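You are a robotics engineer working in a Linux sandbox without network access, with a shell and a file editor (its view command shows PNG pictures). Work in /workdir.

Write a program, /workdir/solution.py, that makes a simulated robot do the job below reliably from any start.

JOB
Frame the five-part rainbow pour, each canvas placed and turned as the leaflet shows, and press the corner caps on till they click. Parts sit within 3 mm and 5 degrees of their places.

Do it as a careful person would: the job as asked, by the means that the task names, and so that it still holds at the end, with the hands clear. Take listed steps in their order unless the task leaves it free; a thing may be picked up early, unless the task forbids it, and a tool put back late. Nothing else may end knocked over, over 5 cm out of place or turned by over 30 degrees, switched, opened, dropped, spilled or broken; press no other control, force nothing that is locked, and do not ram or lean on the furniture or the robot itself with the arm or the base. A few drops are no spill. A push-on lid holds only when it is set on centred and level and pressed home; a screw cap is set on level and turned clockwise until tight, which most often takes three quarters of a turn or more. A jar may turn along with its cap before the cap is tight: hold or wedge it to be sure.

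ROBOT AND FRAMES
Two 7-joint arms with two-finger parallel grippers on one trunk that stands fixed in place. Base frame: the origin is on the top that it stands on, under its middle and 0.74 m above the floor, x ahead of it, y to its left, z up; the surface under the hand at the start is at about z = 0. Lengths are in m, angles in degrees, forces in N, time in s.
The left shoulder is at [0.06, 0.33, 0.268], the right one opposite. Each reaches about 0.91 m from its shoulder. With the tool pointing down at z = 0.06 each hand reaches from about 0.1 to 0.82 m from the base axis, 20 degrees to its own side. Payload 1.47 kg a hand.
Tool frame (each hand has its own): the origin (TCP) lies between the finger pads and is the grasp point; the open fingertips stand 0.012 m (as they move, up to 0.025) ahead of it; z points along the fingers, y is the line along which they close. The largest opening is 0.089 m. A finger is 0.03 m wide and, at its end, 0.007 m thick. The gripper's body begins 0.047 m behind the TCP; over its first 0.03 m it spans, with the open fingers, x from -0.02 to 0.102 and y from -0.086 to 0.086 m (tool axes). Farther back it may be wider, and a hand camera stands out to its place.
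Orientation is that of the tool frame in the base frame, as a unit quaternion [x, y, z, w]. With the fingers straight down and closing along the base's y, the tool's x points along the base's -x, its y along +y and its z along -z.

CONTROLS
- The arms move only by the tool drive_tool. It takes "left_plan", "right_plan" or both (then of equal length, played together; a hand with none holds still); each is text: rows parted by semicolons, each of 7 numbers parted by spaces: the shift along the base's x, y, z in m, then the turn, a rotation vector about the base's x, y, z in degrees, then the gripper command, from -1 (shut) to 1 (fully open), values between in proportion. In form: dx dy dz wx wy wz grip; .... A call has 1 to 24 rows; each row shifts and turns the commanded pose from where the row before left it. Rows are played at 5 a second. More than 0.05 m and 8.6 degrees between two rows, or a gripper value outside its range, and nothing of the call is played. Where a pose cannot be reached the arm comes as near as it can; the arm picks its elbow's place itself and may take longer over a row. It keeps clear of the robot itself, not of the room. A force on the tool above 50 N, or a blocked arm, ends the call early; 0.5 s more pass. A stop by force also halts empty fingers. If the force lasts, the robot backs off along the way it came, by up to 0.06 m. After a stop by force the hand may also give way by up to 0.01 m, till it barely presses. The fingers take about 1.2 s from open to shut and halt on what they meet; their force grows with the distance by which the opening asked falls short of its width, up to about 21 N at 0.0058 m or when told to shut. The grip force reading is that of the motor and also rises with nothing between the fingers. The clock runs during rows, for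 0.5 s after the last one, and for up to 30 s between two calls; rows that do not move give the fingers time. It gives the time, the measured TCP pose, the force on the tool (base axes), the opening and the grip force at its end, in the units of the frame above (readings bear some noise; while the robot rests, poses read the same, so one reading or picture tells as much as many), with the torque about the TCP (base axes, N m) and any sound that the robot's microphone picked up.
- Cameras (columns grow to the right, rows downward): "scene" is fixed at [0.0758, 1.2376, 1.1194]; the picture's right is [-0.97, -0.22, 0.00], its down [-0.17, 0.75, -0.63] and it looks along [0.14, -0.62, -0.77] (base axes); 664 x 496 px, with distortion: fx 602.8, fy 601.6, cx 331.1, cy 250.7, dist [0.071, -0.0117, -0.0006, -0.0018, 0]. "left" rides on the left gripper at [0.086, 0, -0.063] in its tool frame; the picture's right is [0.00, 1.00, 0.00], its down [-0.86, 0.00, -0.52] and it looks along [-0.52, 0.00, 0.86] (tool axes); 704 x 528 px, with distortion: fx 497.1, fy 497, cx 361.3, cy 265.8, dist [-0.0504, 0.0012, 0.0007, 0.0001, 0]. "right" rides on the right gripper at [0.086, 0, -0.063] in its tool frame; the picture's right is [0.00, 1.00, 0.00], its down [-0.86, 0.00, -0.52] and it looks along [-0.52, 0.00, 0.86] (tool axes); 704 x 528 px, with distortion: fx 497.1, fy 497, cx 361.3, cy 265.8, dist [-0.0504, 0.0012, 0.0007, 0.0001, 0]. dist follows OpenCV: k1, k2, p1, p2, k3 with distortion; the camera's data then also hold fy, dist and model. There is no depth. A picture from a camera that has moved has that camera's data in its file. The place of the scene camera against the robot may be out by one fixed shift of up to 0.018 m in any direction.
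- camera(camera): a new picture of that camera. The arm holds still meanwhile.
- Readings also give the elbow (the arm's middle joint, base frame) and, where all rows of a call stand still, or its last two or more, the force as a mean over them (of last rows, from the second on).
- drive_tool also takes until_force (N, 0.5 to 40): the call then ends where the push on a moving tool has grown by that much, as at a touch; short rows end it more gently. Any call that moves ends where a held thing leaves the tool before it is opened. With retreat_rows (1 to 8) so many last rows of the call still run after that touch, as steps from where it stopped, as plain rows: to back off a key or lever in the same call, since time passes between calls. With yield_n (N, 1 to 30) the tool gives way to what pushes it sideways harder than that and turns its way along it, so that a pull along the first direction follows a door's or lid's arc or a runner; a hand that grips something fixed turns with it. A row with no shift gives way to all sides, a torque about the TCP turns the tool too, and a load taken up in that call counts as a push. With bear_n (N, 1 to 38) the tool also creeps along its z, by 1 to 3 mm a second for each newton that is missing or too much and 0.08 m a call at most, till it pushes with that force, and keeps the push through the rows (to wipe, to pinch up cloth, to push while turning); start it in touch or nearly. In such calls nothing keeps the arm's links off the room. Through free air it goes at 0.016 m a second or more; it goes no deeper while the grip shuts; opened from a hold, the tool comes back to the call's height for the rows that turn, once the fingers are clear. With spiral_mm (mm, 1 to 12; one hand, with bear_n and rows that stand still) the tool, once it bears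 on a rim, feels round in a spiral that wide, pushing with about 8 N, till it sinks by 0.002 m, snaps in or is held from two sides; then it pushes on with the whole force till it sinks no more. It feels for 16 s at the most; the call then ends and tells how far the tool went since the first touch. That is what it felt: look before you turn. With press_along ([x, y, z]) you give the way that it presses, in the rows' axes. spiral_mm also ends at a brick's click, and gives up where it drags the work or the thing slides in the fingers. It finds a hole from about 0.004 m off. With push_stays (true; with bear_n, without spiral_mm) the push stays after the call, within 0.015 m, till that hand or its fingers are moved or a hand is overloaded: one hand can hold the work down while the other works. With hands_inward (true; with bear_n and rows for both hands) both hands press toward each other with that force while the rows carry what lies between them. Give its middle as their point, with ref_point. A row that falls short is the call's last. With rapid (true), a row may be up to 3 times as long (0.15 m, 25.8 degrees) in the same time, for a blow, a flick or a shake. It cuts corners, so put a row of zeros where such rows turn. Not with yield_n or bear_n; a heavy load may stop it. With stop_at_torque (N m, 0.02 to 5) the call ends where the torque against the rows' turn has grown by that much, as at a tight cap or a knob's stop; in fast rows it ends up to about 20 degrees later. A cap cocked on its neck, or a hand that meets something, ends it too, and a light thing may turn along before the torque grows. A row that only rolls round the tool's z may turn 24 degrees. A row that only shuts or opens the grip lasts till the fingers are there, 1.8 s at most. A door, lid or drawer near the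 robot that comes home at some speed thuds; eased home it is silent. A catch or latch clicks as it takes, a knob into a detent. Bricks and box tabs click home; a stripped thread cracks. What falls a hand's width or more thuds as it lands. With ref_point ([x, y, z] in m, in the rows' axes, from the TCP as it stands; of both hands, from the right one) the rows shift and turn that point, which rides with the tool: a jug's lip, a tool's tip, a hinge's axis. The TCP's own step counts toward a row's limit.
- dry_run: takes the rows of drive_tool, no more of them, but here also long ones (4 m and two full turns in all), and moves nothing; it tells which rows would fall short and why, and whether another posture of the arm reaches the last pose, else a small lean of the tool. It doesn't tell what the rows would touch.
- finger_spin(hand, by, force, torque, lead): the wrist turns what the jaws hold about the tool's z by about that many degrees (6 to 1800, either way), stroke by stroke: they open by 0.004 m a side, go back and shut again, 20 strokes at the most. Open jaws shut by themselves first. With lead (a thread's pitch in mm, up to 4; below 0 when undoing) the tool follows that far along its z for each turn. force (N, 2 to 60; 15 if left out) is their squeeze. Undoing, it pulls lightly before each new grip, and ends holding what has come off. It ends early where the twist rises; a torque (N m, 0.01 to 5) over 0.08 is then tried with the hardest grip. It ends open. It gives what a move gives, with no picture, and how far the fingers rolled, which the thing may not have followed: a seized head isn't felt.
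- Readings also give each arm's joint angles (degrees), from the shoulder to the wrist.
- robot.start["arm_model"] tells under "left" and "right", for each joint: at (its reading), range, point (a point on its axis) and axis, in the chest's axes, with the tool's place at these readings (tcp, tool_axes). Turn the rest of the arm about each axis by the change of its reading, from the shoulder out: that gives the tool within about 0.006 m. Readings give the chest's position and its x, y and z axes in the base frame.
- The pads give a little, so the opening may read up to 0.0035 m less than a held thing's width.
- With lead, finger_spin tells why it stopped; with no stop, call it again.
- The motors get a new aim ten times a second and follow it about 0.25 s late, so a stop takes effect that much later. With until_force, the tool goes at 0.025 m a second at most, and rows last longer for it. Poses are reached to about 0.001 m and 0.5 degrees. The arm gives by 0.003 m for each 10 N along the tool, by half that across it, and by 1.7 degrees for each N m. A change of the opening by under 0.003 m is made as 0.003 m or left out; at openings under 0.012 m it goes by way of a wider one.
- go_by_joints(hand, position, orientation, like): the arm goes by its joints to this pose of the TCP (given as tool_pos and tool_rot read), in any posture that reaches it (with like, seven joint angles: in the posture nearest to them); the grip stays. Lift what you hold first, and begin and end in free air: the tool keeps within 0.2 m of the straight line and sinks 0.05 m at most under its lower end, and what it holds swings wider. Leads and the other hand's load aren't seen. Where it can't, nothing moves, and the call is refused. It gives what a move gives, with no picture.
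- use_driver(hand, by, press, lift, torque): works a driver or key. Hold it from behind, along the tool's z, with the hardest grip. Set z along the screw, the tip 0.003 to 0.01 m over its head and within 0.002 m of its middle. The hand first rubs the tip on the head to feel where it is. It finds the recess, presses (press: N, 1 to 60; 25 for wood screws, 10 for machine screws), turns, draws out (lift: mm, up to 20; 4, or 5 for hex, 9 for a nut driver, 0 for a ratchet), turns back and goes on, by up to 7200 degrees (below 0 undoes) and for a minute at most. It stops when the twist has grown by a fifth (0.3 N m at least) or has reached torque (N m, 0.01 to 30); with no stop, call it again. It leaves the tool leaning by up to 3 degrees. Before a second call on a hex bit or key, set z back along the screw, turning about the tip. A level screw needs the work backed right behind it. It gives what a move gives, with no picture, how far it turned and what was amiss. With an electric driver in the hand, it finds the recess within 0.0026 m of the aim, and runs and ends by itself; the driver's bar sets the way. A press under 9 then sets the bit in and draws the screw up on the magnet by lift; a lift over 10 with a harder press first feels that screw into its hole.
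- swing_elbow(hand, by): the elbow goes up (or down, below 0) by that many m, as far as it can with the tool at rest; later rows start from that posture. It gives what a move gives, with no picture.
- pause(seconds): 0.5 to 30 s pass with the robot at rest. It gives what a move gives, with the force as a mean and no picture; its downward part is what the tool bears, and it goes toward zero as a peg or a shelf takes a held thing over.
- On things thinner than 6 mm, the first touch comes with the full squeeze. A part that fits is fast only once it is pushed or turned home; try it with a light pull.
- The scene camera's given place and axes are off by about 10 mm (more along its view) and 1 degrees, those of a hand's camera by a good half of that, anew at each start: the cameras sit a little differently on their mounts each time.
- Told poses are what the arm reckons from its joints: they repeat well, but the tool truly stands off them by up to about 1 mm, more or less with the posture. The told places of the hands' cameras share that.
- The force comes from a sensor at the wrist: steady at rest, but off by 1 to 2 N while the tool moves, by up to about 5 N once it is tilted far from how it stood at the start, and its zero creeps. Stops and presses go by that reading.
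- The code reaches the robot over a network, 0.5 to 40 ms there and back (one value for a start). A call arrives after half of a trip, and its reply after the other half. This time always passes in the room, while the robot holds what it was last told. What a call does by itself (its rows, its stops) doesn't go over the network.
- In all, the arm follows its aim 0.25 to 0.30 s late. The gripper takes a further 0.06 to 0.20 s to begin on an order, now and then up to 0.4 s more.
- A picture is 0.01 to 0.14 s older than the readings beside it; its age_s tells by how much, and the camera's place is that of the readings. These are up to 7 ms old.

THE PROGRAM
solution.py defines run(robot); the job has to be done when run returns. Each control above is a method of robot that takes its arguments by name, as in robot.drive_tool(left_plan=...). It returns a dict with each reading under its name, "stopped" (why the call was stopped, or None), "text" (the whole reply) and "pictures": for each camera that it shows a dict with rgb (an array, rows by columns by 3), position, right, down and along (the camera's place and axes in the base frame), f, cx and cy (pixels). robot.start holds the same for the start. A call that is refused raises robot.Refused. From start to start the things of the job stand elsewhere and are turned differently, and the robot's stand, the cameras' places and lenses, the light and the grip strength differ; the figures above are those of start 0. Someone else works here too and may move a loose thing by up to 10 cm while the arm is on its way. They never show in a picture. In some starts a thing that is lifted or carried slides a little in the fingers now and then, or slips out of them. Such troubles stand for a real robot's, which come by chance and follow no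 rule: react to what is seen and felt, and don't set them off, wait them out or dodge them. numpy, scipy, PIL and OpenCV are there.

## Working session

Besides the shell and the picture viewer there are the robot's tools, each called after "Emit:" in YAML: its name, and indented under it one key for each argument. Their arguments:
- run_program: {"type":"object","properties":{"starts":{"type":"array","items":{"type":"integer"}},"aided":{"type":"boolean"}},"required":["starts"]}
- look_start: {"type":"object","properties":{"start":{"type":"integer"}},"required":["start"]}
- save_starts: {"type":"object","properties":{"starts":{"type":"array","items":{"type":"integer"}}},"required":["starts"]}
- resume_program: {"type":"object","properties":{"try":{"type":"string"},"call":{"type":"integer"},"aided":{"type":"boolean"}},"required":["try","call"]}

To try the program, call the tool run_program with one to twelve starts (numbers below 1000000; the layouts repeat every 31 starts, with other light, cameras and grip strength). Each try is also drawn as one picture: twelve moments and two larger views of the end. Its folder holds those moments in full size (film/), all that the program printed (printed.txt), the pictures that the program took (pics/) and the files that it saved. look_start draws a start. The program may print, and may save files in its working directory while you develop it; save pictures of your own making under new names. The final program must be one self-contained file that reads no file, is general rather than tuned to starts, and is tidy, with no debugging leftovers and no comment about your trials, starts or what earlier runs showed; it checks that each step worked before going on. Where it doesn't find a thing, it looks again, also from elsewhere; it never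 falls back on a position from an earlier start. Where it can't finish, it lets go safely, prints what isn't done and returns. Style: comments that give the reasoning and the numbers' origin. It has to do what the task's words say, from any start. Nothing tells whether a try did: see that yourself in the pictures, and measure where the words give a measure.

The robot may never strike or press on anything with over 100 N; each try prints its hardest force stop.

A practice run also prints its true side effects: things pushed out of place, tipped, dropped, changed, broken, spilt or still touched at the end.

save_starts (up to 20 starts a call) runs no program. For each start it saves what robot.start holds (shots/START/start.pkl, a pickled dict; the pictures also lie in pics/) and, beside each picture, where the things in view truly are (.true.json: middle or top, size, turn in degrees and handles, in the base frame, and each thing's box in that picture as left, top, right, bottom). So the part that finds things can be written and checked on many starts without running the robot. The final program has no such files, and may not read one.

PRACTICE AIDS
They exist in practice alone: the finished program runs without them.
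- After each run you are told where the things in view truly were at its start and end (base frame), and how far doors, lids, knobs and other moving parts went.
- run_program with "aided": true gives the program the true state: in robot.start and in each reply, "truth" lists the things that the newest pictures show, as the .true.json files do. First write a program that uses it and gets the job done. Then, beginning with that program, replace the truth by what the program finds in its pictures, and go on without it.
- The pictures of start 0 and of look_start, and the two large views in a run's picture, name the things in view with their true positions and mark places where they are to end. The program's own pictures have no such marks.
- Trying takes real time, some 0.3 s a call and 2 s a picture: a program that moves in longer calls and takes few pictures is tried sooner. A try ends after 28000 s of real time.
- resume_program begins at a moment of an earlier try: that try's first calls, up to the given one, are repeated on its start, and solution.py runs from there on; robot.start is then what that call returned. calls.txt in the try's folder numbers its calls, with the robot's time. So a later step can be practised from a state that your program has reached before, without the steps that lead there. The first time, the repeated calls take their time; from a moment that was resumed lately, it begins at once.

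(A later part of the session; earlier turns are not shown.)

```bash
cd /workdir && cat src/10_geometry.py src/20_kit.py
```

```text
import collections
import functools
import itertools
import operator

import cv2
import numpy as np
from scipy.spatial.transform import Rotation

MM = 1e-3
DEG = np.pi / 180
UP = np.array([0.0, 0.0, 1.0])
first = operator.itemgetter(0)  # offers are tuples that begin with their cost or their worth


# ---------------------------------------------------------------- geometry
# A pose is a 4 x 4 matrix; lengths are in m and angles in radians.

def rot(axis, angle):
    """Turn about x, y or z (0, 1, 2); an array of angles gives an array of turns."""
    angle = np.asarray(angle, float)
    i, j = ((1, 2), (2, 0), (0, 1))[axis]
    out = np.zeros(angle.shape + (3, 3))
    out[..., axis, axis] = 1
    out[..., i, i] = out[..., j, j] = np.cos(angle)
    out[..., j, i] = np.sin(angle)
    out[..., i, j] = -np.sin(angle)
    return out


def pose(place=(0, 0, 0), turn=None):
    out = np.eye(4)
    out[:3, 3] = place
    if turn is not None:
        out[:3, :3] = turn
    return out


def flat(x, y, yaw=0.0, z=0.0):
    return pose((x, y, z), rot(2, yaw))


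def raised(p, by):
    return pose((0, 0, by)) @ p


def inv(p):
    return pose(-p[:3, :3].T @ p[:3, 3], p[:3, :3].T)


def carry(p, points):
    return np.asarray(points, float) @ p[:3, :3].T + p[:3, 3]


def nudge(v):
    """The pose that six numbers stand for: a shift, then a rotation vector."""
    return pose(v[:3], cv2.Rodrigues(np.array(v[3:6], float))[0])


def spread(x=0.0, y=0.0, z=0.0, roll=0.0, pitch=0.0, yaw=0.0):
    """How far a pose may be off, in mm and degrees along and about its own axes."""
    return np.array([x * MM, y * MM, z * MM, roll * DEG, pitch * DEG, yaw * DEG])


def between(a, b):
    """Shift and rotation vector, in base axes, that lead from pose a to pose b."""
    turn = Rotation.from_matrix(b[:3, :3] @ a[:3, :3].T).as_rotvec()
    return b[:3, 3] - a[:3, 3], turn


def yaw_of(p):
    return np.arctan2(p[1, 0], p[0, 0])


def level(p):
    """The same place and heading, flat on the table."""
    return flat(*p[:2, 3], yaw_of(p))


def tilt_of(p):
    return np.arccos(np.clip(p[2, 2], -1, 1))


def wrap(angle, period=2 * np.pi):
    return (angle + period / 2) % period - period / 2


def norm(v):
    return np.sqrt(np.sum(np.square(v), axis=-1))


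def unit(v):
    return v / np.maximum(norm(v), 1e-12)[..., None]


def grid(xs, ys, z):
    return np.array([(x, y, z) for x in np.atleast_1d(xs) for y in np.atleast_1d(ys)])


def span(half, count):
    return np.linspace(-half, half, count)


def box_gap(points, centre, half):
    """Distance of points from an upright box, below 0 inside it."""
    d = np.abs(points - centre) - half
    return norm(np.maximum(d, 0)) + np.minimum(d.max(-1), 0)


def box_corners(centre, half):
    return centre + np.array(list(itertools.product((-1, 1), repeat=3))) * half


def turned(profile, x=0.0, y=0.0):
    """The corners of an upright round piece with a profile of (radius, z)."""
    ring = rot(2, np.arange(72) * 5 * DEG)[:, :, 0]
    return np.vstack([(x, y, z) + radius * ring for radius, z in profile])


class Shape:
    """A part as boxes, turned pieces and upright round holes, with its foot at z = 0.

    boxes: (centre, half size, radius of the edges); holes: (centre, half depth, radius). With
    creases, the upper faces have colours of their own, so their edges show against the sides too.
    """

    def __init__(self, boxes=(), rounds=(), holes=(), creases=False):
        self.boxes = [(np.array(c, float), np.array(h, float), r) for c, h, r in boxes]
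        self.turned, self.holes, self.creases = list(rounds), holes, creases
        self.pieces = [box_corners(c, h) for c, h, _ in self.boxes] + self.turned
        corners = np.concatenate(self.pieces)
        self.centre = (corners.max(0) + corners.min(0)) / 2
        self.half = (corners.max(0) - corners.min(0)) / 2

    def tipped(self, quarters):
        """The shape as it lies after so many quarter turns about its x."""
        turn = rot(0, quarters * np.pi / 2).round(9)
        depth = ((self.centre - np.concatenate(self.pieces)) @ turn[2]).max()
        move = pose(depth * UP - turn @ self.centre, turn)
        return Shape([(carry(move, c), np.abs(turn) @ h, r) for c, h, r in self.boxes],
                     [carry(move, corners) for corners in self.turned],
                     [(carry(move, c), h, r) for c, h, r in self.holes if quarters % 2 == 0],
                     self.creases)

    def skin(self):
        """Points about 4 mm apart on the boxes' upper faces, and some on the turned pieces."""
        faces = [centre + grid(*(span(h, 2 + int(h / 0.002)) for h in half[:2]), half[2])
                 for centre, half, _ in self.boxes]
        return np.vstack(faces + [corners[::9] for corners in self.turned])

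    def rim(self, step, z):
        """Points round the box that holds the shape, at a height and at most a step apart."""
        xs, ys = (span(h, 2 + int(2 * h / step)) for h in self.half[:2])
        return np.array([(x, y, z) for x in xs for y in ys
                         if x in xs[[0, -1]] or y in ys[[0, -1]]])

    def hides(self, eye, points, grow=-0.3 * MM):
        """Whether the shape stands between the eye and each point.

        A turned piece counts as a box: when grown, one round it, and else one within it.
        """
        way = points - eye
        way[np.abs(way) < 1e-9] = 1e-9
        hidden, fill = np.zeros(len(points), bool), 0.5 if grow > 0 else 0.3
        rounds = [((c.max(0) + c.min(0)) / 2, fill * np.ptp(c, axis=0), 0) for c in self.turned]
        for centre, half, radius in self.boxes + rounds:
            a, b = ((centre + s * (half + grow - radius / 2) - eye) / way for s in (-1, 1))
            enter, leave = np.minimum(a, b).max(1), np.maximum(a, b).min(1)
            hidden |= (enter < leave) & (enter < 1) & (leave > 0)
        return hidden

    def outline(self, eye, step):
        """Points of the outline seen from the eye, and the outward direction at each."""
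        found = [self._box_outline(k, eye, step) for k in range(len(self.boxes))]
        found += [self._turned_outline(v, eye, step / 2) for v in self.turned]
        for centre, half, radius in self.holes:
            if eye[2] > centre[2] + half:
                a = np.linspace(0, 2 * np.pi, max(12, int(12 * radius / step)), endpoint=False)
                out = np.stack([np.cos(a), np.sin(a), 0 * a], 1)
                points = centre + half * UP + radius * out
                found.append((points, unit(np.cross(np.cross(UP, out), points - eye))))
        points, outward = (np.concatenate(column) for column in zip(*found))
        shown = ~self.hides(eye, points)
        return points[shown], outward[shown]

    def _box_outline(self, index, eye, step):
        centre, half, radius = self.boxes[index]
        found = [(np.zeros((0, 3)),) * 2]
        for k, s, t in itertools.product(range(3), (-1, 1), (-1, 1)):
            along, n1, n2 = np.eye(3)[k], s * np.eye(3)[k - 1], t * np.eye(3)[k - 2]
            middle = centre + (n1 + n2) * half
            faces_seen = sum(n @ (eye - middle) > 0 for n in (n1, n2))
            if faces_seen != 1 and not (faces_seen and self.creases and k < 2):
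                continue  # an outline edge parts a face that is seen from one that is not
            count = max(2, int(2 * half[k] / step))
            at = ((np.arange(count) + 0.5) / count * 2 - 1) * (half[k] - radius)
            points = middle + at[:, None] * along
            for other, (c, h, _) in enumerate(self.boxes):
                if other != index:  # a seam with another box is no outline
                    points = points[box_gap(points, c, h) > 0.1 * MM]
            out = unit(np.cross(along, points - eye))
            out *= np.copysign(1, out @ (n1 + n2))[:, None]
            found.append((points + radius * (out - n1 - n2), out))
        return tuple(np.concatenate(column) for column in zip(*found))

    @staticmethod
    def _turned_outline(corners, eye, step):
        look = unit(corners.mean(0) - eye)
        side = unit(np.cross(look, np.eye(3)[np.argmin(np.abs(look))]))
        seen = (corners - eye) @ np.array([side, np.cross(look, side), look]).T
        picture = 1000 * seen[:, :2] / seen[:, 2:]
        hull = cv2.convexHull(picture.astype(np.float32), returnPoints=False)[:, 0]
        hull = np.append(hull, hull[0])
        run = np.append(0, np.cumsum(norm(np.diff(picture[hull], axis=0))))
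        count = max(16, int(run[-1] / 1000 * seen[:, 2].mean() / step))
        at = (np.arange(count) + 0.5) / count * run[-1]
        points = np.stack([np.interp(at, run, corners[hull, k]) for k in range(3)], 1)
        along = np.diff(corners[hull], axis=0)[np.searchsorted(run, at) - 1]
        out = unit(np.cross(along, points - eye))
        return points, out * np.sign(np.sum(out * (points - corners.mean(0)), 1))[:, None]


# ---------------------------------------------------------------- the kit
# Sizes are measured on the parts themselves, by camera and by touch. The board's frame has x to
# the right and y up, as the leaflet draws it from above.

COLOURS = ("red", "yellow", "green", "blue", "purple")  # the leaflet's order from left to right
BOARD_TOP = 0.0105
BLOCK_TOP = 0.0188
PITCH = 0.068  # from block to block
PIN_X, PIN_Y, PIN_TOP, PIN_RADIUS = 0.186, 0.075, 0.039, 0.003
RAIL_WIDTH, RAIL_HEIGHT, LAP, HOLE_RADIUS = 0.018, 0.020, 0.0185, 0.0037
CORNERS = list(itertools.product((-1, 1), repeat=2))
PIN_PROFILE = [(PIN_RADIUS, BOARD_TOP), (PIN_RADIUS, PIN_TOP - MM), (PIN_RADIUS - MM, PIN_TOP)]
LEAFLET = np.array([0.21, 0.0965, 0.265])  # half width, half depth and height of its stand
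LEAFLET_LEAN = 30 * DEG
LEAFLET_CORNERS = np.array([(s * LEAFLET[0], y, z) for s in (-1, 1) for y, z in (
    (-LEAFLET[1], 0), (LEAFLET[1], 0), (LEAFLET[2] * np.tan(LEAFLET_LEAN) - LEAFLET[1], LEAFLET[2]))])


def canvas_shape(width=0.05):
    """The white end of the pour lies at +y, the black one at -y. In a grip it is narrower."""
    return Shape([((0, 0, 0.008), (width / 2 - 0.2 * MM, 0.0498, 0.008), 0.6 * MM)], creases=True)


def rail_shape(hole_x, lap_middle):
    """A bar whose two ends are half as thick, each with a hole for a pin."""
    end, side, half = hole_x + RAIL_WIDTH / 2, RAIL_WIDTH / 2, RAIL_HEIGHT / 2
    laps = [((s * (end - LAP / 2), 0, lap_middle), (LAP / 2, side, half / 2), 0.3 * MM)
            for s in (-1, 1)]
    return Shape([((0, 0, half), (end - LAP, side, half), 0.3 * MM)] + laps,
                 holes=[((s * hole_x, 0, lap_middle), half / 2, HOLE_RADIUS) for s in (-1, 1)])


SHAPES = {
    "board": Shape([((0, 0, BOARD_TOP / 2), (0.195, 0.084, BOARD_TOP / 2), 0)]
                   + [((k * PITCH, 0, (BLOCK_TOP + BOARD_TOP) / 2),
                       (0.014, 0.039, (BLOCK_TOP - BOARD_TOP) / 2), 1.5 * MM) for k in range(-2, 3)],
                   [turned(PIN_PROFILE, i * PIN_X, j * PIN_Y) for i, j in CORNERS]),
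    "canvas": canvas_shape(),
    "long rail": rail_shape(PIN_X, 0.25 * RAIL_HEIGHT),
    "short rail": rail_shape(PIN_Y, 0.75 * RAIL_HEIGHT),
    "cap": Shape(rounds=[turned([(0.008, 0)] + [(0.008 * f, 0.0154 - 0.0034 * f * f)
                                                for f in (1, 0.8, 0.6, 0.3)])]),
    "tape": Shape(rounds=[turned([(0.056, 0), (0.056, 0.025)])]),  # not of the kit: left alone
}
# How a part may come to lie: quarter turns about its x, and headings that its colours don't tell.
# A cap also rests aslant, on the shoulder of its dome.
ROLLS = [(quarters, 0) for quarters in range(4)]
ATTITUDES = {"canvas": [(0, 0)], "long rail": ROLLS, "short rail": ROLLS,
             "cap": [(0, 0), (2, 0), *itertools.product((1, 1.5), range(0, 360, 30))]}
BORE = Shape(rounds=[turned([(0.0032, 0.0153), (0.0032, 0.0154)])])  # of a cap on its head
PIN_END = Shape(rounds=[turned([(r, max(z - BOARD_TOP - RAIL_HEIGHT, 0)) for r, z in PIN_PROFILE])])


class Part:
    """One thing on the table. Its pose is None while it is not known where it is.

    After a fall it may lie on another face. Its shape and pose are then those of how it lies.
    """

    def __init__(self, kind, colour=None):
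        self.kind, self.colour = kind, colour
        self.name = f"{colour} {kind}" if colour else kind
        self.pose = self.last_seen = None
        self.quarters, self.shape = 0, SHAPES[kind]

    def tip(self, quarters):
        self.quarters, self.shape = quarters, SHAPES[self.kind].tipped(quarters)

    @property
    def strayed(self):
        return self.pose is None and self.last_seen is not None and self.kind != "board"

    @property
    def round(self):
        return self.kind in ("cap", "tape") and self.quarters % 2 == 0

    def leeway(self, mm, up=0.0, tilts=False):
        """The spread of a pose whose ends may be so many mm off on the level, and so many up."""
        roll, pitch = np.minimum(up * MM / self.shape.half[1::-1] / DEG, 5) * tilts
        yaw = min(mm * MM / self.shape.half.max() / DEG, 12)
        return spread(mm, mm, up, roll, pitch, 0 if self.round else yaw)


class Seat:
    """A place on the board, in the board's frame, and the part that sits there."""

    def __init__(self, name, x, y, z, yaw=0.0):
        self.name, self.pose, self.part = name, flat(x, y, yaw, z), None
        self.pressed = self.checked = False

    @property
    def filled(self):
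        return self.part is not None and (self.pressed or self.name != "cap")

    @property
    def done(self):
        return self.filled and self.checked


def leaflet_steps():
    """The seats of the leaflet's steps 2 to 5; within a step their order is free."""
    return [[Seat(f"{c} canvas", (k - 2) * PITCH, 0, BOARD_TOP) for k, c in enumerate(COLOURS)],
            [Seat("long rail", 0, s * PIN_Y, BOARD_TOP) for s in (-1, 1)],
            [Seat("short rail", s * PIN_X, 0, BOARD_TOP, 90 * DEG) for s in (-1, 1)],
            [Seat("cap", i * PIN_X, j * PIN_Y, BOARD_TOP + RAIL_HEIGHT) for i, j in CORNERS]]
```

```bash
cd /workdir && cat src/30_body.py
```

```text
# ---------------------------------------------------------------- the robot's body
# Link offsets and joint ranges are those of robot.start["arm_model"]; the ranges are 5 degrees
# short of the true ones, so that a straight stroke from a planned posture still has room.

UPPER_ARM = np.array([0.0525, 0, 0.293])
FOREARM = np.array([-0.0775, 0, 0.3425])
WRIST = np.array([-0.076, 0, 0.247])
RANGES = DEG * np.array([(-170, 170), (-111, 113), (-170, 170), (32, 176), (-170, 170),
                         (-90, 173), (-170, 170)])

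# Balls (x, y, z, radius) that cover each link of the right arm, as its pictures show it.
# The left arm is its mirror image.
LINK_BALLS = [np.array(balls) for balls in (
    [(0, 0, -.07, .048), (0, 0, 0, .05), (0, .04, 0, .05)],
    [(0, .075, 0, .05), (0, .07, .06, .04), (0, .04, .115, .045), (0, 0, .16, .047)],
    [(-.05, 0, -.08, .047), (-.025, 0, -.04, .047), (0, 0, 0, .05), (0, -.035, 0, .048)],
    [(0, -.065, 0, .045), (-.03, -.065, .05, .038), (-.06, -.04, .1, .042), (-.0775, 0, .15, .045)],
    [(0, 0, -.14, .043), (0, .02, -.09, .042), (0, .055, -.05, .036), (0, .06, 0, .04)],
    [(0, 0, 0, .044), (0, -.03, 0, .042), (-.076, 0, -.02, .042), (-.076, 0, .03, .042),
     (-.076, 0, .08, .042)],
    [(0, 0, -.125, .043), (0, .029, -.09, .036), (0, -.029, -.09, .036), (.055, 0, -.11, .016),
     (.09, 0, -.075, .024)])]
RADII = np.append(np.concatenate(LINK_BALLS)[:, 3], (.024, .024, .018, .018))  # knuckles, fingers
NEAR_SHOULDER, NEAR_HAND = slice(0, 7), slice(17, None)

# What never moves, as upright cylinders (x, y, radius, foot, top): the two arms' columns; the
# mast's foot, its bracket, the mast, which leans back a little, and its head.
POSTS = np.array([(.06, .33, .066, 0, .2), (.06, -.33, .066, 0, .2), (0, 0, .047, 0, .1),
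                  (.04, 0, .033, .08, .125), (-.06, 0, .04, .08, .15), (0, 0, .025, .1, .35),
                  (-.015, 0, .03, .35, .9), (0, 0, .12, .88, 1.3)])
BASES = np.array([(0.06, 0.33), (0.06, -0.33)])

OPEN = 0.0889
FINGERS_DOWN = rot(1, np.pi)
MOUNT = pose((0.086, 0, -0.063), rot(1, -31.14 * DEG) @ rot(2, 90 * DEG))  # camera on the tool


def fingertip(opening):
    """How far the tips stand ahead of the TCP: the fingers swing on links 55 mm long."""
    return np.sqrt(0.055 ** 2 - (0.0355 - (OPEN - opening) / 2) ** 2) - 0.030


def fingers(opening):
    """Both fingers in the tool's frame; they thicken in two steps from the tip up."""
    tip = fingertip(opening)
    return Shape([((0, s * (opening + thick) / 2, tip - (low + high) / 2),
                   (0.015, thick / 2, (high - low) / 2), 0) for s in (-1, 1)
                  for low, high, thick in ((0, .017, .007), (.017, .036, .013), (.036, .07, .03))])


class Chain:
    """Kinematics of one arm. A posture is its 7 joint angles; most methods take many at once."""

    def __init__(self, side):
        self.outward = 1 if side == "left" else -1
        self.shoulder = np.array([0.06, 0.33 * self.outward, 0.268])
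        self.signs = np.array([-self.outward, 1] * 3 + [-self.outward])  # posture to readings

    def links(self, q):
        place, turn, out = self.shoulder + 0 * q[..., :3], np.eye(3), []
        for k, offset in enumerate((0, 0, UPPER_ARM, 0, FOREARM, 0, WRIST)):
            before, turn = turn, turn @ rot(2 - k % 2, q[..., k] + np.pi * (k == 6))
            if k in (2, 4, 6):
                place = place + (turn if k == 2 else before) @ offset
            out.append((place, turn))
        return out

    def tool(self, q):
        return pose(*self.links(q)[-1])

    def balls(self, q, opening, load=()):
        """Centres of the balls that cover the arm, followed by the points of what it holds."""
        jaws = [(0, s * (opening / 2 + out), z) for out, z in ((.018, -.055), (.008, -.015))
                for s in (-1, 1)]
        local = [b[:, :3] * (1, -self.outward, 1) for b in LINK_BALLS]
        local[-1] = np.vstack([local[-1], jaws, np.reshape(load, (-1, 3))])
        return np.concatenate([place[..., None, :] + points @ np.swapaxes(turn, -1, -2)
                               for (place, turn), points in zip(self.links(q), local)], -2)

    def postures(self, tool):
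        """Postures that reach a pose, the easiest first.

        With joint 7 given, the wrist's place is known, its distance from the shoulder gives the
        elbow's bend, and the forearm has to stand square to joint 6. Joint 7 is stepped round
        from where the arm lies in one upright plane.
        """
        square = tool[:3, :3].T @ np.cross(UP, tool[:3, 3] - self.shoulder)
        steps = np.concatenate([np.arange(-180, 180, 4.0), (-2, -1, 1, 2, 178, 179, -179, -178)])
        q7 = wrap(np.arctan2(-square[0], -square[1]) + steps * DEG)
        hand = tool[:3, :3] @ rot(2, -q7 - np.pi)
        span = tool[:3, 3] - hand @ WRIST - self.shoulder
        upper, fore, line = norm(UPPER_ARM), norm(FOREARM), unit(span)
        straight = np.arctan2(UPPER_ARM[0], UPPER_ARM[2]) - np.arctan2(FOREARM[0], FOREARM[2])
        found = []
        with np.errstate(invalid="ignore", divide="ignore"):  # out of reach gives nan
            q4 = straight + np.arccos((norm(span) ** 2 - upper ** 2 - fore ** 2) / (2 * upper * fore))
            bent = UPPER_ARM + rot(1, q4) @ FOREARM
            lead = np.arctan2(bent[:, 0], bent[:, 2])
            along = np.sum(hand[:, :, 1] * line, 1)
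            across = hand[:, :, 1] - along[:, None] * line
            cos = (-along / np.tan(q4 - lead) / norm(across))[:, None]
            for s, t in CORNERS:
                e = cos * unit(across) + s * np.sqrt(1 - cos ** 2) * np.cross(line, unit(across))
                arm = np.stack([e, np.cross(line, e), line], 2) @ rot(1, -lead)
                rest = np.swapaxes(arm @ rot(1, q4), 1, 2) @ hand
                found.append(np.stack([
                    np.arctan2(t * arm[:, 1, 2], t * arm[:, 0, 2]), t * np.arccos(arm[:, 2, 2]),
                    np.arctan2(t * arm[:, 2, 1], -t * arm[:, 2, 0]), q4,
                    np.arctan2(-rest[:, 0, 1], rest[:, 1, 1]),
                    np.arctan2(-rest[:, 2, 0], rest[:, 2, 2]), q7], 1))
            q = np.concatenate(found)
            q = q[((q > RANGES[:, 0]) & (q < RANGES[:, 1])).all(1)]
        return q[np.argsort(strain(q))]


def strain(q):
    """How awkward a posture is: 0 for an arm in one upright plane, far from its joints' ends."""
    room = np.minimum(q - RANGES[:, 0], RANGES[:, 1] - q)
    return (q[..., 2] ** 2 + 0.4 * q[..., 4] ** 2 + 0.03 * q[..., 0] ** 2
            + 4 * np.sum(np.maximum(0.3 - room, 0) ** 2, -1))


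COMPASS = rot(2, np.arange(24) * 15 * DEG)[:, :2, 0]
OWN_ROOM = 0.33 * np.abs(COMPASS[:, 1]) + 0.375  # what the arms take up, folded and at rest


class Room:
    """What the arms have to keep off.

    Walls are not looked for. The arms keep within their own room and close to whatever has been
    seen to stand on the table: within 0.15 m, and toward the leaflet's back, where a wall is to be
    expected, within the 0.07 m that a hand needs.
    """

    def __init__(self):
        self.leaflet = None  # its pose: x along its face, y to its back
        self.seen, self.margin = np.zeros(len(COMPASS)), 0.07  # in each direction of the compass

    def widen(self, places):
        self.seen = np.maximum(self.seen, (np.array(places)[:, :2] @ COMPASS.T).max(0))

    def set_leaflet(self, place):
        if place is not None:
            self.leaflet = place
            self.margin = np.where(COMPASS @ place[:2, 1] > np.cos(30 * DEG), 0.07, 0.15)
            self.widen(carry(place, grid(span(LEAFLET[0], 2), 0, 0)))

    def gaps(self, points, unknown=True):
        """Distance of points from the robot's fixed parts and from the leaflet.

        While the leaflet is unknown, it counts as standing anywhere ahead of the bases.
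        """
        p = points[..., None, :]
        aside = norm(p[..., :2] - POSTS[:, :2]) - POSTS[:, 2]
        above = np.maximum(POSTS[:, 3] - p[..., 2], p[..., 2] - POSTS[:, 4])
        gap = np.where((aside > 0) & (above > 0), np.hypot(aside, above),
                       np.maximum(aside, above)).min(-1)
        if self.leaflet is None:
            near = 0.28 - points[..., 0]
            return np.minimum(gap, np.maximum(points[..., 2] - LEAFLET[2], near)) if unknown else gap
        x, y, z = np.moveaxis(carry(inv(self.leaflet), points), -1, 0)
        face = z * np.sin(LEAFLET_LEAN) - (y + LEAFLET[1]) * np.cos(LEAFLET_LEAN)
        sides = np.stack([np.abs(x) - LEAFLET[0], np.maximum(face, z - LEAFLET[2])], -1)
        return np.minimum(gap, norm(np.maximum(sides, 0)) + np.minimum(sides.max(-1), 0))

    def beyond(self, points):
        """How far points stand out of the room that is known to be open."""
        return (points[..., :2] @ COMPASS.T - np.maximum(self.seen + self.margin, OWN_ROOM)).max(-1)


# Room between the arm and all else. go_by_joints wants about as much as ROOMY round the robot's
# own parts; rows get by with less. LEAST is for a part that lies against the robot's feet.
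ROOMY, TIGHT, LEAST = 0.036, 0.012, 0.004
APART = 0.03  # between the two arms, the robot's guard wants this much more
CARRY_HEIGHT = 0.056  # the tips and their load pass 10 mm over the finished frame
RISE = 0.065


def over(tool):
    """Where the hand comes down on a pose from: back along its fingers, above carrying height."""
    return tool @ pose((0, 0, RISE / min(tool[2, 2], -0.2)))


class Planner:
    """Postures and paths for one arm, with a given opening and load, while the other rests."""

    def __init__(self, chain, room, other_balls, opening, load=(), refused=()):
        self.chain, self.room, self.other, self.opening = chain, room, other_balls, opening
        self.refused = refused
        tips = [(0.015 * i, j * (opening / 2 + 0.007), fingertip(opening)) for i, j in CORNERS]
        self.load = np.vstack([tips, np.reshape(load, (-1, 3))])
        self.radii = np.append(RADII, np.zeros(len(self.load)))

    def slacks(self, q, floor, clear):
        """The room to spare in each posture, by kind; below 0, something is too close.

        The kinds: mast and leaflet, its own shoulder, the other arm, walls, the far side behind
        the mast, the wrist over its shoulder (where go_by_joints is apt to swing into another
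        posture), the links over the table, and the tips and their load over a given floor.
        """
        balls, radii = self.chain.balls(q, self.opening, self.load), self.radii
        moving, size = balls[:, 3:], radii[3:]  # the first link only turns on its column
        own = norm(balls[:, NEAR_HAND, None] - balls[:, None, NEAR_SHOULDER])
        squares = (np.sum(moving ** 2, 2)[..., None] + np.sum(self.other ** 2, 1)
                   - 2 * moving @ self.other.T)
        return np.stack([
            (self.room.gaps(moving[:, 2:]) - size[2:]).min(1) - clear,
            (own - radii[NEAR_HAND, None] - radii[NEAR_SHOULDER]).min((1, 2)) - clear,
            (np.sqrt(np.abs(squares)) - size[:, None] - RADII).min((1, 2)) - clear - APART,
            -(self.room.beyond(moving) + size).max(1),
            np.maximum(moving[..., 0] + 0.02, moving[..., 1] * self.chain.outward - 0.05).min(1),
            np.sum((balls[:, NEAR_HAND.start] - self.chain.shoulder) * rot(2, q[:, 0])[..., 0], 1) - 0.04,
            (moving[..., 2] - size)[:, :len(RADII) - 7].min(1) - min(floor + 0.024, CARRY_HEIGHT),
            balls[:, len(RADII):, 2].min(1) - floor], 1)

    def slack(self, q, floor, clear=TIGHT):
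        return self.slacks(q, floor, clear).min(1)

    def posture(self, tool, floor=CARRY_HEIGHT, clear=TIGHT, near=None):
        """The easiest free posture for a pose, or the one next to a given posture; else None."""
        q = self.chain.postures(tool)
        for refused in self.refused:
            q = q[np.abs(q - refused).max(1) > 12 * DEG]
        if near is not None:
            far = np.abs(q - near).max(1)
            q = q[np.argsort(far)][:min(3, np.sum(far < 35 * DEG))]
        for batch in np.split(q, (6, 40)):
            if len(batch):
                free = batch[self.slack(batch, floor, clear) > 0]
                if len(free):
                    return free[np.argmin(self.cost(free))]
        return None

    def cost(self, q):
        room = self.slacks(q, 0, 0)[:, :3].min(1)
        return strain(q) + 90 * np.maximum(ROOMY - room, 0) + 1500 * np.maximum(TIGHT - room, 0)

    def stroke(self, tool):
        """Posture over a pose and cost for coming down on it from there, or None."""
        bare = Planner(self.chain, self.room, self.other, self.opening, (), self.refused)
        low = bare.posture(tool, -4 * MM, LEAST)  # down there, the load is in a place of its own
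        high = None if low is None else self.posture(over(tool), clear=LEAST, near=low)
        if high is None:
            return None
        return high, self.cost(np.array([low, high])).max()

    def free_share(self, a, b, least):
        """How much of the straight run of the joints from a to b leaves the least room asked."""
        steps = 1 + int(np.abs(b - a).max() / (2.5 * DEG))
        free = (self.slacks(np.linspace(a, b, steps + 1), CARRY_HEIGHT, 0) > least).all(1)
        return 1 if free.all() else max(np.argmin(free) - 1, 0) / steps

    def least_room(self, ends, clear):
        """The room that a path has to leave; between tight ends, it may be as tight as they are."""
        slacks = self.slacks(np.array(ends), CARRY_HEIGHT, 0).min(0)
        return np.minimum(slacks, clear * (np.arange(len(slacks)) < 3)) - 2 * MM

    def passes_other(self, path):
        """Whether a path comes close to the other arm."""
        q = np.vstack([np.linspace(a, b, 50) for a, b in zip(path, path[1:])])
        return self.slacks(q, 0, ROOMY)[:, 2].min() < 0

    def path(self, start, goal):
        """Postures that lead from start to goal, or None: the shortest of a few searches."""
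        draw, found = np.random.default_rng(0), []
        for clear, tries in ((ROOMY, 150), (ROOMY, 150), (ROOMY, 150), (ROOMY, 600), (TIGHT, 2500)):
            least = self.least_room([start, goal], clear)
            if self.free_share(start, goal, least) == 1:
                return [start, goal]
            nodes = None if found and tries > 150 else self.join(start, goal, least, tries, draw)
            if nodes:
                kept = [0]
                while kept[-1] < len(nodes) - 1:  # from each posture on to the farthest in sight
                    kept.append(next(k for k in range(len(nodes) - 1, kept[-1], -1) if k == kept[-1] + 1
                                     or self.free_share(nodes[kept[-1]], nodes[k], least) == 1))
                found.append([nodes[k] for k in kept])
        return min(found, key=self.length, default=None)

    def length(self, path):
        places = self.chain.links(np.array(path))[-1][0]
        return np.sum(0.2 + norm(np.diff(path, axis=0)) + 3 * norm(np.diff(places, axis=0)))

    def skirt(self, path, shunned):
        """The path, or a detour by two places beside it that leads less over shunned ground."""
        def burden(way):
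            q = np.vstack([np.linspace(a, b, 12) for a, b in zip(way, way[1:])])
            places = self.chain.links(q)[-1][0]
            return self.length(way) + 30 * norm(np.diff(places, axis=0)) @ shunned(places[1:])

        start, goal, stations = path[0], path[-1], []
        for q in (0.75 * start + 0.25 * goal, 0.25 * start + 0.75 * goal):
            beside = [self.posture(pose(shift) @ self.chain.tool(q), clear=ROOMY, near=q)
                      for shift in grid(span(0.12, 5), span(0.12, 5), 0.005)]
            stations.append([other for other in beside if other is not None])
        least = self.least_room([start, goal], ROOMY)
        ways = sorted([path] + [[start, *two, goal] for two in itertools.product(*stations)], key=burden)
        return next(way for way in ways if way is path
                    or all(self.free_share(a, b, least) == 1 for a, b in zip(way, way[1:])))

    def join(self, start, goal, least, tries, draw):
        """Grow a tree of free moves from each end till the two meet. They grow first toward
        postures above and outward of the ends, then toward ever more scattered ones."""
        hints = [start, goal]
        for (out, up), q in itertools.product(((0, .05), (.08, .05), (0, .16), (.16, .16)), hints[:2]):
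            tool = self.chain.tool(q)
            outward = unit((tool[:3, 3] - self.chain.shoulder) * (1, 1, 0))
            others = self.chain.postures(pose(out * outward + up * UP) @ tool)
            hints.append(min(others, key=lambda other, q=q: norm(other - q), default=q))
        hints, trees = np.array(hints), ([[start]], [[goal]])  # a tree is a list of its branches
        for k in range(2, tries):
            a, b = hints[draw.integers(len(hints), size=2)]
            aim = a + draw.random() * (b - a) + draw.normal(size=7) * draw.random() * min(k / 100, 1.5)
            aim = hints[k] if k < len(hints) else np.clip(aim, *RANGES.T)
            for tree in (trees[k % 2], trees[1 - k % 2]):
                branch = tree[np.argmin(norm(np.array([branch[-1] for branch in tree]) - aim))]
                share = self.free_share(branch[-1], aim, least)
                if share == 0:
                    break
                aim = aim if share == 1 else branch[-1] + 0.7 * share * (aim - branch[-1])
                tree.append(branch + [aim])
            else:
                if share == 1:
                    return trees[0][-1] + trees[1][-1][-2::-1]
        return None
```

```bash
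cd /workdir && cat src/40_sight.py
```

```text
# ---------------------------------------------------------------- seeing
# A thing is first found by its colours, to a few mm, and then measured by its outline.

# Colour classes, as bits. Hue and strength are the angle and length of (log R/G, log G/B) less
# the table's own, which takes out the light and the camera's cast. NEW marks a colour that is
# looked for where no known thing accounts for it.
PLAIN, DARK, WOOD, RED, YELLOW, GREEN, BLUE, PURPLE, HIDDEN, NEW = (1 << k for k in range(10))
ANY = HIDDEN - 1
PAINTS = dict(zip(COLOURS, (RED, YELLOW, GREEN, BLUE, PURPLE)))
HUES = {WOOD: (56, 14, 0.2, 0.85), RED: (-10, 26, 0.5, 9), YELLOW: (82, 17, 0.45, 9),
        GREEN: (138, 30, 0.45, 9), BLUE: (234, 24, 0.5, 9), PURPLE: (294, 24, 0.55, 9)}
BALL = unit(np.array([d for d in itertools.product((-1, 0, 1), repeat=3) if any(d)]))


class View:
    """One picture of a hand's camera, undistorted, and the tool's pose when it was taken."""

    def __init__(self, picture, arm):
        self.arm = arm
        # The camera's axes are told with more digits than the tool's, the tool's place steadier.
        axes = Rotation.from_matrix(np.array([picture[k] for k in ("right", "down", "along")]).T)
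        self.tool = pose(arm.pose[:3, 3], axes.as_matrix() @ MOUNT[:3, :3].T)
        self.lens = np.array([[picture["f"], 0, picture["cx"]], [0, picture["fy"], picture["cy"]],
                              [0, 0, 1]])
        self.size = picture["rgb"].shape[1::-1]
        maps = cv2.initUndistortRectifyMap(self.lens, np.array(picture["dist"], float), None,
                                           self.lens, self.size, cv2.CV_32FC1)
        self.rgb = cv2.remap(np.ascontiguousarray(picture["rgb"]), *maps, cv2.INTER_CUBIC)
        self.framed = ~self.cover([carry(self.tool, piece) for piece in fingers(arm.width).pieces],
                                  5 if arm.calibrated else 35)
        self.framed[:3] = self.framed[-3:] = self.framed[:, :3] = self.framed[:, -3:] = False
        self.balls = np.vstack([arm.balls()[:-9], arm.other.balls()])  # less the camera's own hand
        self.radii = 1.25 * np.append(RADII[:-9], RADII)

    def shown(self):
        """Mask of the pixels in which no part of the robot stands."""
        ring = rot(2, np.arange(12) * 30 * DEG)[:, :, 0]
        solids = [c + r * BALL for c, r in zip(self.balls, self.radii)]
        solids += [np.vstack([(x, y, z) + (r + 0.008) * ring for z in ends])
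                   for x, y, r, *ends in POSTS]
        return self.framed & ~self.cover(solids, 3)

    def sees(self, points):
        """Whether points lie in the picture, with neither robot nor leaflet in front of them."""
        eye = self.camera[:3, 3]
        rays, balls = points - eye, self.balls - eye
        nearest = np.clip(rays @ balls.T / norm(rays)[:, None] ** 2, 0, 1)[..., None] * rays[:, None]
        return (self.lookup(self.framed, self.pixels(points))
                & (norm(nearest - balls) > self.radii).all(1)
                & (self.arm.room.gaps(np.linspace(points, eye, 12)[1:], False).min(0) > 0.002))

    @property
    def camera(self):
        return self.tool @ self.arm.mount

    def project(self, points):
        """Pixels of points in the camera's frame; what is behind it lands far outside."""
        flat_points = points[..., :2] / np.maximum(points[..., 2:], 0.005)
        return flat_points * self.lens.diagonal()[:2] + self.lens[:2, 2]

    def pixels(self, points):
        return self.project(carry(inv(self.camera), points))

    def ground(self, pixels, z):
        """Where the pixels' rays meet the level z."""
        rays = np.append(pixels, np.ones((len(pixels), 1)), 1) @ np.linalg.inv(self.lens).T
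        rays, eye = rays @ self.camera[:3, :3].T, self.camera[:3, 3]
        return eye + rays * (z - eye[2]) / np.minimum(rays[:, 2:], -0.05)

    def lookup(self, image, pixels):
        at = np.clip(np.rint(pixels), 0, np.array(self.size) - 1).astype(int)
        return image[at[..., 1], at[..., 0]]

    def cover(self, solids, margin):
        """Mask of the pixels that convex solids, each given by its corners, stand in."""
        mask, camera = np.zeros(self.size[::-1], np.uint8), inv(self.camera)
        for corners in solids:
            seen = carry(camera, corners)
            if seen[:, 2].max() > 0.02:
                pixels = np.clip(self.project(seen), -20000, 20000).astype(np.int32)
                cv2.fillConvexPoly(mask, cv2.convexHull(pixels), 1)
        return cv2.dilate(mask, np.ones((2 * margin + 1,) * 2, np.uint8)) > 0

    def classes(self):
        """Each pixel's colour classes."""
        log = np.log(cv2.GaussianBlur(self.rgb.astype(np.float32), (0, 0), 1) + 4)
        tint, light = log[..., :2] - log[..., 1:], log.max(2)
        rows, columns = np.nonzero((self.shown if self.shown.mean() > 0.05 else self.framed)[::4, ::4])
        some = 4 * np.stack([columns, rows], 1)
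        ahead = norm(self.ground(some, 0) - (0.3, 0, 0))
        some = some[ahead <= np.percentile(ahead, 70)]  # leaves out most of floor and wall
        some = some[self.lookup(light, some) >= np.percentile(self.lookup(light, some), 45)]
        tint = tint - np.median(self.lookup(tint, some), 0)
        light = light - np.median(self.lookup(light, some))
        hue, strength = np.arctan2(tint[..., 1], tint[..., 0]) / DEG, norm(tint)
        out = np.where((light < -0.6) & (strength < 0.4), DARK, 0)
        for bit, (middle, width, weakest, strongest) in HUES.items():
            out[(np.abs(wrap(hue - middle, 360)) < width) & (strength > weakest)
                & (strength < strongest)] |= bit
        out[out == DARK | WOOD] = WOOD
        return np.where(self.shown, np.maximum(out, PLAIN), HIDDEN).astype(np.uint16)

    def edges(self, pixels, normals, reach):
        """The four clearest edges along each normal: how far off each is, and how clear (0 to 1)."""
        image = cv2.GaussianBlur(self.rgb.astype(np.float32), (0, 0), 0.6)
        steps = np.arange(-reach - 1.5, reach + 1.6, 0.5)
        line = pixels[:, None] + steps[:, None] * normals[:, None]
        aside = normals[:, None, ::-1] * (1, -1)
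        profile = sum(cv2.remap(image, (line + k * aside).astype(np.float32), None, cv2.INTER_CUBIC)
                      for k in (-1.5, 0, 1.5)) / 3
        slope = norm(profile[:, 2:] - profile[:, :-2])
        before, here, after = slope[:, :-2], slope[:, 1:-1], slope[:, 2:]
        peak = (here > before) & (here >= after) & self.lookup(self.framed, line[:, 2:-2])
        place = steps[2:-2] + 0.25 * (before - after) / np.minimum(before - 2 * here + after, -1e-6)
        height = np.maximum(here - 2.5, 0) * peak  # the grain makes slopes of up to 2.5 levels
        best = np.argsort(-height, 1)[:, :4]
        height = np.take_along_axis(height, best, 1)
        return np.take_along_axis(place * peak, best, 1), height / (height + 6)


Fit = collections.namedtuple("Fit", "pose share mount")
SHARP = 0.7  # pixels by which a found edge may miss the true one


def outline_in(view, things, seen, hiders):
    """Outline points of a group of (shape, pose), whose frame the camera sees at `seen`."""
    eye, found = inv(seen)[:3, 3], []
    for shape, place in things:
        far = max(norm(carry(place, shape.centre) - eye) - norm(shape.half), abs(eye[2]), 0.06)
        points, outward = shape.outline(carry(inv(place), eye), min(0.012 * far, 0.004))
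        found.append((carry(place, points), outward @ place[:3, :3].T))
    points, outward = (np.concatenate(column) for column in zip(*found))
    keep = view.sees(carry(view.camera @ seen, points))
    points, outward = points[keep], outward[keep]
    for group, grow in ((things, -0.3 * MM), (hiders, 1.5 * MM)):
        for shape, place in group:
            keep = ~shape.hides(carry(inv(place), eye), carry(inv(place), points), grow)
            points, outward = points[keep], outward[keep]
    pixels = view.project(carry(seen, points))
    out, along = (view.project(carry(seen, points + 1e-4 * d)) - pixels
                  for d in (outward, unit(np.cross(outward, points - eye))))
    normals = unit(along[:, ::-1] * (1, -1))
    return points, pixels, normals * np.sign(np.sum(normals * out, 1))[:, None], outward


def settle(slopes, places, clear, offset, tries):
    """The step, in units of the spread, that puts most outline points on edges, and which ones.

    Several random first guesses are each drawn to their nearest edges by least squares with an
    ever narrower kernel, and the best end is taken: shadows and neighbours make false edges.
    """
    count = slopes.shape[1]
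    steps = np.random.default_rng(0).normal(size=(tries, count)) * (np.arange(tries) > 0)[:, None]
    widest = max(0.25 * norm(slopes).max(), 2) if tries > 1 else 1.5
    for width in np.geomspace(widest, SHARP, 9):
        miss = places - (steps @ slopes.T)[..., None]
        pull = clear / (1 + (miss / width) ** 2) ** 2
        nearest = pull.argmax(2)[..., None]
        miss, pull = (np.take_along_axis(v, nearest, 2)[..., 0] for v in (miss, pull))
        weight = pull / (2 * width) ** 2  # neighbouring points err alike, so each counts less
        normal = (slopes.T * weight[:, None]) @ slopes + np.eye(count)
        wanted = (weight * miss) @ slopes - steps - offset
        steps = steps + np.linalg.solve(normal, wanted[..., None])[..., 0]
    best = np.argmax(pull.sum(1) - 0.5 * np.sum((steps + offset) ** 2, 1))
    return steps[best], pull[best] > 0.08


def fit(views, things, start, leeway, hiders=(), mount_leeway=spread(), sway=0.0, blur=0.15 * MM):
    """Measure the pose of a rigid group of (shape, pose), and if asked the camera's mount too.

    hiders are other (shape, pose) in the base frame. sway is by how many degrees each view may
    point off its told way, blur by how much the group's pieces may be out of place in it. The
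    result's share is the part of the outline that lies on edges, for the worse of its two
    directions: a rail's long sides alone would fit anywhere along it.
    """
    scale = np.concatenate([leeway, mount_leeway] + [spread(roll=sway, pitch=sway)] * len(views))
    free = np.diag(scale)[scale > 0]
    x = np.zeros(len(free))

    def seen(view, at):
        moved, mount, *swayed = (at @ free).reshape(-1, 6)
        return inv(view.camera @ nudge(mount + swayed[views.index(view)])) @ start @ nudge(moved)

    for tries in (48, 1, 1):
        found = []
        local = [(shape, inv(start @ nudge(x @ free)) @ place) for shape, place in hiders]
        for view in views:
            points, pixels, normals, outward = outline_in(view, things, seen(view, x), local)
            if len(points) >= 8:
                slopes = np.stack([np.sum((view.project(carry(seen(view, x + 0.01 * d), points))
                                           - pixels) * normals, 1) / 0.01 for d in np.eye(len(x))], 1)
                depth = np.median(carry(seen(view, x), points)[:, 2])
                coarse = max(1, blur * view.lens[0, 0] / depth / SHARP)
                reach = max(4 * coarse, min(2.5 * norm(slopes).max(), 70) * (tries > 1))
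                places, clear = view.edges(pixels, normals, reach)
                found.append((slopes / coarse, places / coarse, clear, outward))
        if not found:
            return Fit(start, 0.0, np.eye(4))
        *columns, outward = (np.concatenate(column) for column in zip(*found))
        step, on_edge = settle(*columns, x, tries)
        x = x + step
    facing = unit(outward[:, :2]) ** 2
    share = min((on_edge @ facing + on_edge.mean()) / (facing.sum(0) + 1))
    return Fit(start @ nudge(x @ free), share, nudge((x @ free)[6:]))


def colours(part):
    """The colours that a part may show. In the shade, brass and yellow paint look like wood."""
    own = DARK | YELLOW if part.kind == "board" else pattern(part)[0][0]
    return own | WOOD if own & YELLOW else own


def pattern(part):
    """What a part looks like: groups of (classes, points). The first is its own colour."""
    other = ANY & ~WOOD
    if part.kind == "canvas":
        paint, across = PAINTS[part.colour], span(0.021, 7)
        return [(paint, grid(across, span(0.014, 5) - 0.006, 0.016)),
                (DARK | paint, grid(across, (-0.048, -0.044), 0.016)),
                (PLAIN, grid(across, (0.041, 0.046), 0.016)),
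                (ANY & ~paint, grid((-0.035, 0.035), span(0.02, 5), 0.008)),
                (ANY & ~DARK & ~paint | HIDDEN, grid(across, (-0.056, -0.061), 0.008))]
    if part.kind == "board":
        blocks = np.arange(-2, 3) * PITCH
        return [(DARK, np.vstack([grid(span(0.17, 12), (-0.078, -0.056, 0.056, 0.078), BOARD_TOP),
                                  grid((-0.19, -0.168, 0.168, 0.19), span(0.05, 5), BOARD_TOP)])),
                (ANY & ~DARK, grid(span(0.18, 12), (-0.095, 0.095), 0.005)),
                *((ANY & ~DARK | HIDDEN, grid(x, span(0.07, 7), 0.005)) for x in (-0.206, 0.206)),
                *((DARK | HIDDEN, grid(x, span(0.05, 5), BOARD_TOP)) for x in (-0.172, 0.172)),
                (DARK, grid(blocks[1:] - PITCH / 2, span(0.03, 5), BOARD_TOP)),
                (ANY & ~DARK, grid(np.add.outer(blocks, (-0.009, 0.009)).ravel(), span(0.025, 3),
                                   BLOCK_TOP))]
    if part.kind in ("cap", "tape"):
        ring = rot(2, np.arange(16) * 22.5 * DEG)[:, :, 0]
        bit, inner, outer = (YELLOW, 0.005, 0.018) if part.kind == "cap" else (BLUE, 0.051, 0.072)
        return [(bit, inner * ring + 1.6 * part.shape.centre),
                (ANY & ~bit, outer * ring + part.shape.centre)]
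    end = part.shape.half[0]
    return [(WOOD, grid(span(end - 0.02, 24), (-0.006, 0.006), 0.012)),
            (other, grid(span(end - 0.02, 12), (-0.02, 0.02), 0.01))] + [
        group for s in (-1, 1) for group in (
            (WOOD, grid(s * (end - np.array([0.005, 0.012, 0.02])), (-0.006, 0.006), 0.01)),
            (other, grid(s * (end + np.array([0.008, 0.014])), span(0.005, 3), 0.01)))]


def is_reversed(view, place):
    """Whether a canvas is seen to be brighter at what should be its black end than at the other."""
    white, black = (carry(place, grid(span(0.018, 5), y, 0.016)) for y in (0.044, -0.044))
    light = [np.median(view.lookup(view.rgb.min(2), view.pixels(end))) for end in (white, black)]
    return view.sees(np.vstack([white, black])).all() and light[1] > light[0]


def leaflet_pattern():
    """The two rows of five colours in the leaflet's large drawings (mm on its face)."""
    groups = []
    for k, colour in enumerate(COLOURS):
        for x, z in ((78 + 24 * k, 52), (-68 + 21.5 * k, 64.5 - 3.1 * k)):
            x, z, _ = MM * grid(x + span(5, 3), z + span(3, 3), 0).T
            groups.append((PAINTS[colour], np.stack([x, z * np.tan(LEAFLET_LEAN) - LEAFLET[1], z], 1)))
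    return groups


def patches(view, classes, bits, least, z=0.012):
    """Connected patches of a colour, each as points on the level z and its area (m2)."""
    mask = cv2.morphologyEx((classes & bits > 0).astype(np.uint8), cv2.MORPH_OPEN, np.ones((3, 3)))
    count, names, stats, _ = cv2.connectedComponentsWithStats(mask)
    found = []
    for k in range(1, count):
        if stats[k, cv2.CC_STAT_AREA] >= 20:
            points = view.ground(np.argwhere(names == k)[:, ::-1], z)
            depth = carry(inv(view.camera), points)[:, 2]
            area = np.sum(depth ** 3) / view.lens[0, 0] ** 2 / (view.camera[2, 3] - z)
            if area > least and depth.min() < 1.0:
                found.append((points, area))
    return found


def match(pictures, groups, guesses, lifted=False):
    """The pose near the guesses at which a pattern fits best, and each group's share.

    pictures are (view, classes), guesses (x, y, z, roll, pitch, yaw). The best dozen are jolted
    at random, less and less; only a lifted thing may leave the table.
    """
    points = np.concatenate([p for _, p in groups])
    wanted = np.concatenate([np.full(len(p), bits) for bits, p in groups])
    member = np.concatenate([np.tile(row / len(p), (len(p), 1))
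                             for row, (_, p) in zip(np.eye(len(groups)), groups)])
    size, draw = np.abs(points[:, :2]).max(0), np.random.default_rng(0)
    scale = (max(1, 12 * size[0]), 1, lifted, *(lifted * (size[::-1] > 0.03) / size[::-1] / 2),
             1 / size.max())
    for step in [*np.repeat((0.016, 0.008, 0.005, 0.003, 0.002), 1 + 3 * lifted), 0.0]:
        turns = rot(2, guesses[:, 5]) @ rot(1, guesses[:, 4]) @ rot(0, guesses[:, 3])
        placed = points @ np.swapaxes(turns, 1, 2) + guesses[:, None, :3]
        shares = np.mean([view.lookup(classes, view.pixels(placed)) & wanted > 0
                          for view, classes in pictures], 0) @ member
        order = np.argsort(0.3 * norm(guesses[:, 3:5]) - shares.sum(1) - shares[:, 0])[:12]
        place, share = pose(guesses[order[0], :3], turns[order[0]]), shares[order[0]]
        jolts = draw.normal(size=(12, 24, 6)) * draw.random((12, 24, 1)) * step * scale
        jolts[..., :3] = jolts[..., :3] @ rot(2, -guesses[order, 5])
        guesses = np.vstack([guesses[order], (guesses[order, None] + jolts).reshape(-1, 6)])
    return place, share


def guesses_in(points):
    """First guesses for a part in a patch: along the lines between random pairs of its points."""
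    a, b = points[np.random.default_rng(0).integers(len(points), size=(2, min(len(points), 1200)))]
    return np.column_stack([(a + b)[:, :2] / 2, 0 * a, np.arctan2(*(a - b).T[1::-1])])


def spot_leaflet(view):
    """The leaflet's pose, or None. First guesses: a red and a blue patch 3 canvases apart."""
    groups, guesses = leaflet_pattern(), []
    reds, blues = ([p.mean(0) for p, area in patches(view, view.classes, bit, 4e-5, 0.052)
                    if area < 1.2e-3] for bit in (RED, BLUE))
    for red, blue in itertools.product(reds, blues):
        if abs(norm(blue - red) - 0.072) < 0.012:
            yaw = np.arctan2(*(blue - red)[1::-1])
            guesses.append((*(red - rot(2, yaw) @ groups[0][1].mean(0))[:2], 0, 0, 0, yaw))
    if guesses:
        place, share = match([(view, view.classes)], groups, np.repeat(guesses, 12, 0))
        if np.sum(share > 0.6) >= 8:
            return place
    return None


# Least area (m2) of a part's own colour: about half of what it shows from straight above.
LEAST_AREA = {"board": 0.004, "canvas": 0.0009, "long rail": 0.003, "short rail": 0.0014,
              "cap": 0.0001, "tape": 0.002}


def spot(view, classes, part, groups):
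    """Poses at which the picture shows a part, and the middles of its colour's other patches."""
    found, unexplained = [], []
    for points, area in patches(view, classes, groups[0][0], LEAST_AREA[part.kind] / 3):
        if part.kind == "cap" and area > 8 * LEAST_AREA["cap"]:
            continue
        if area > LEAST_AREA[part.kind]:
            place, share = match([(view, classes)], groups, guesses_in(points))
            if share.min() > 0.45 and share.mean() > 0.8:
                found.append(place)
                continue
        unexplained.append(np.median(points, 0))
    return found, unexplained
```

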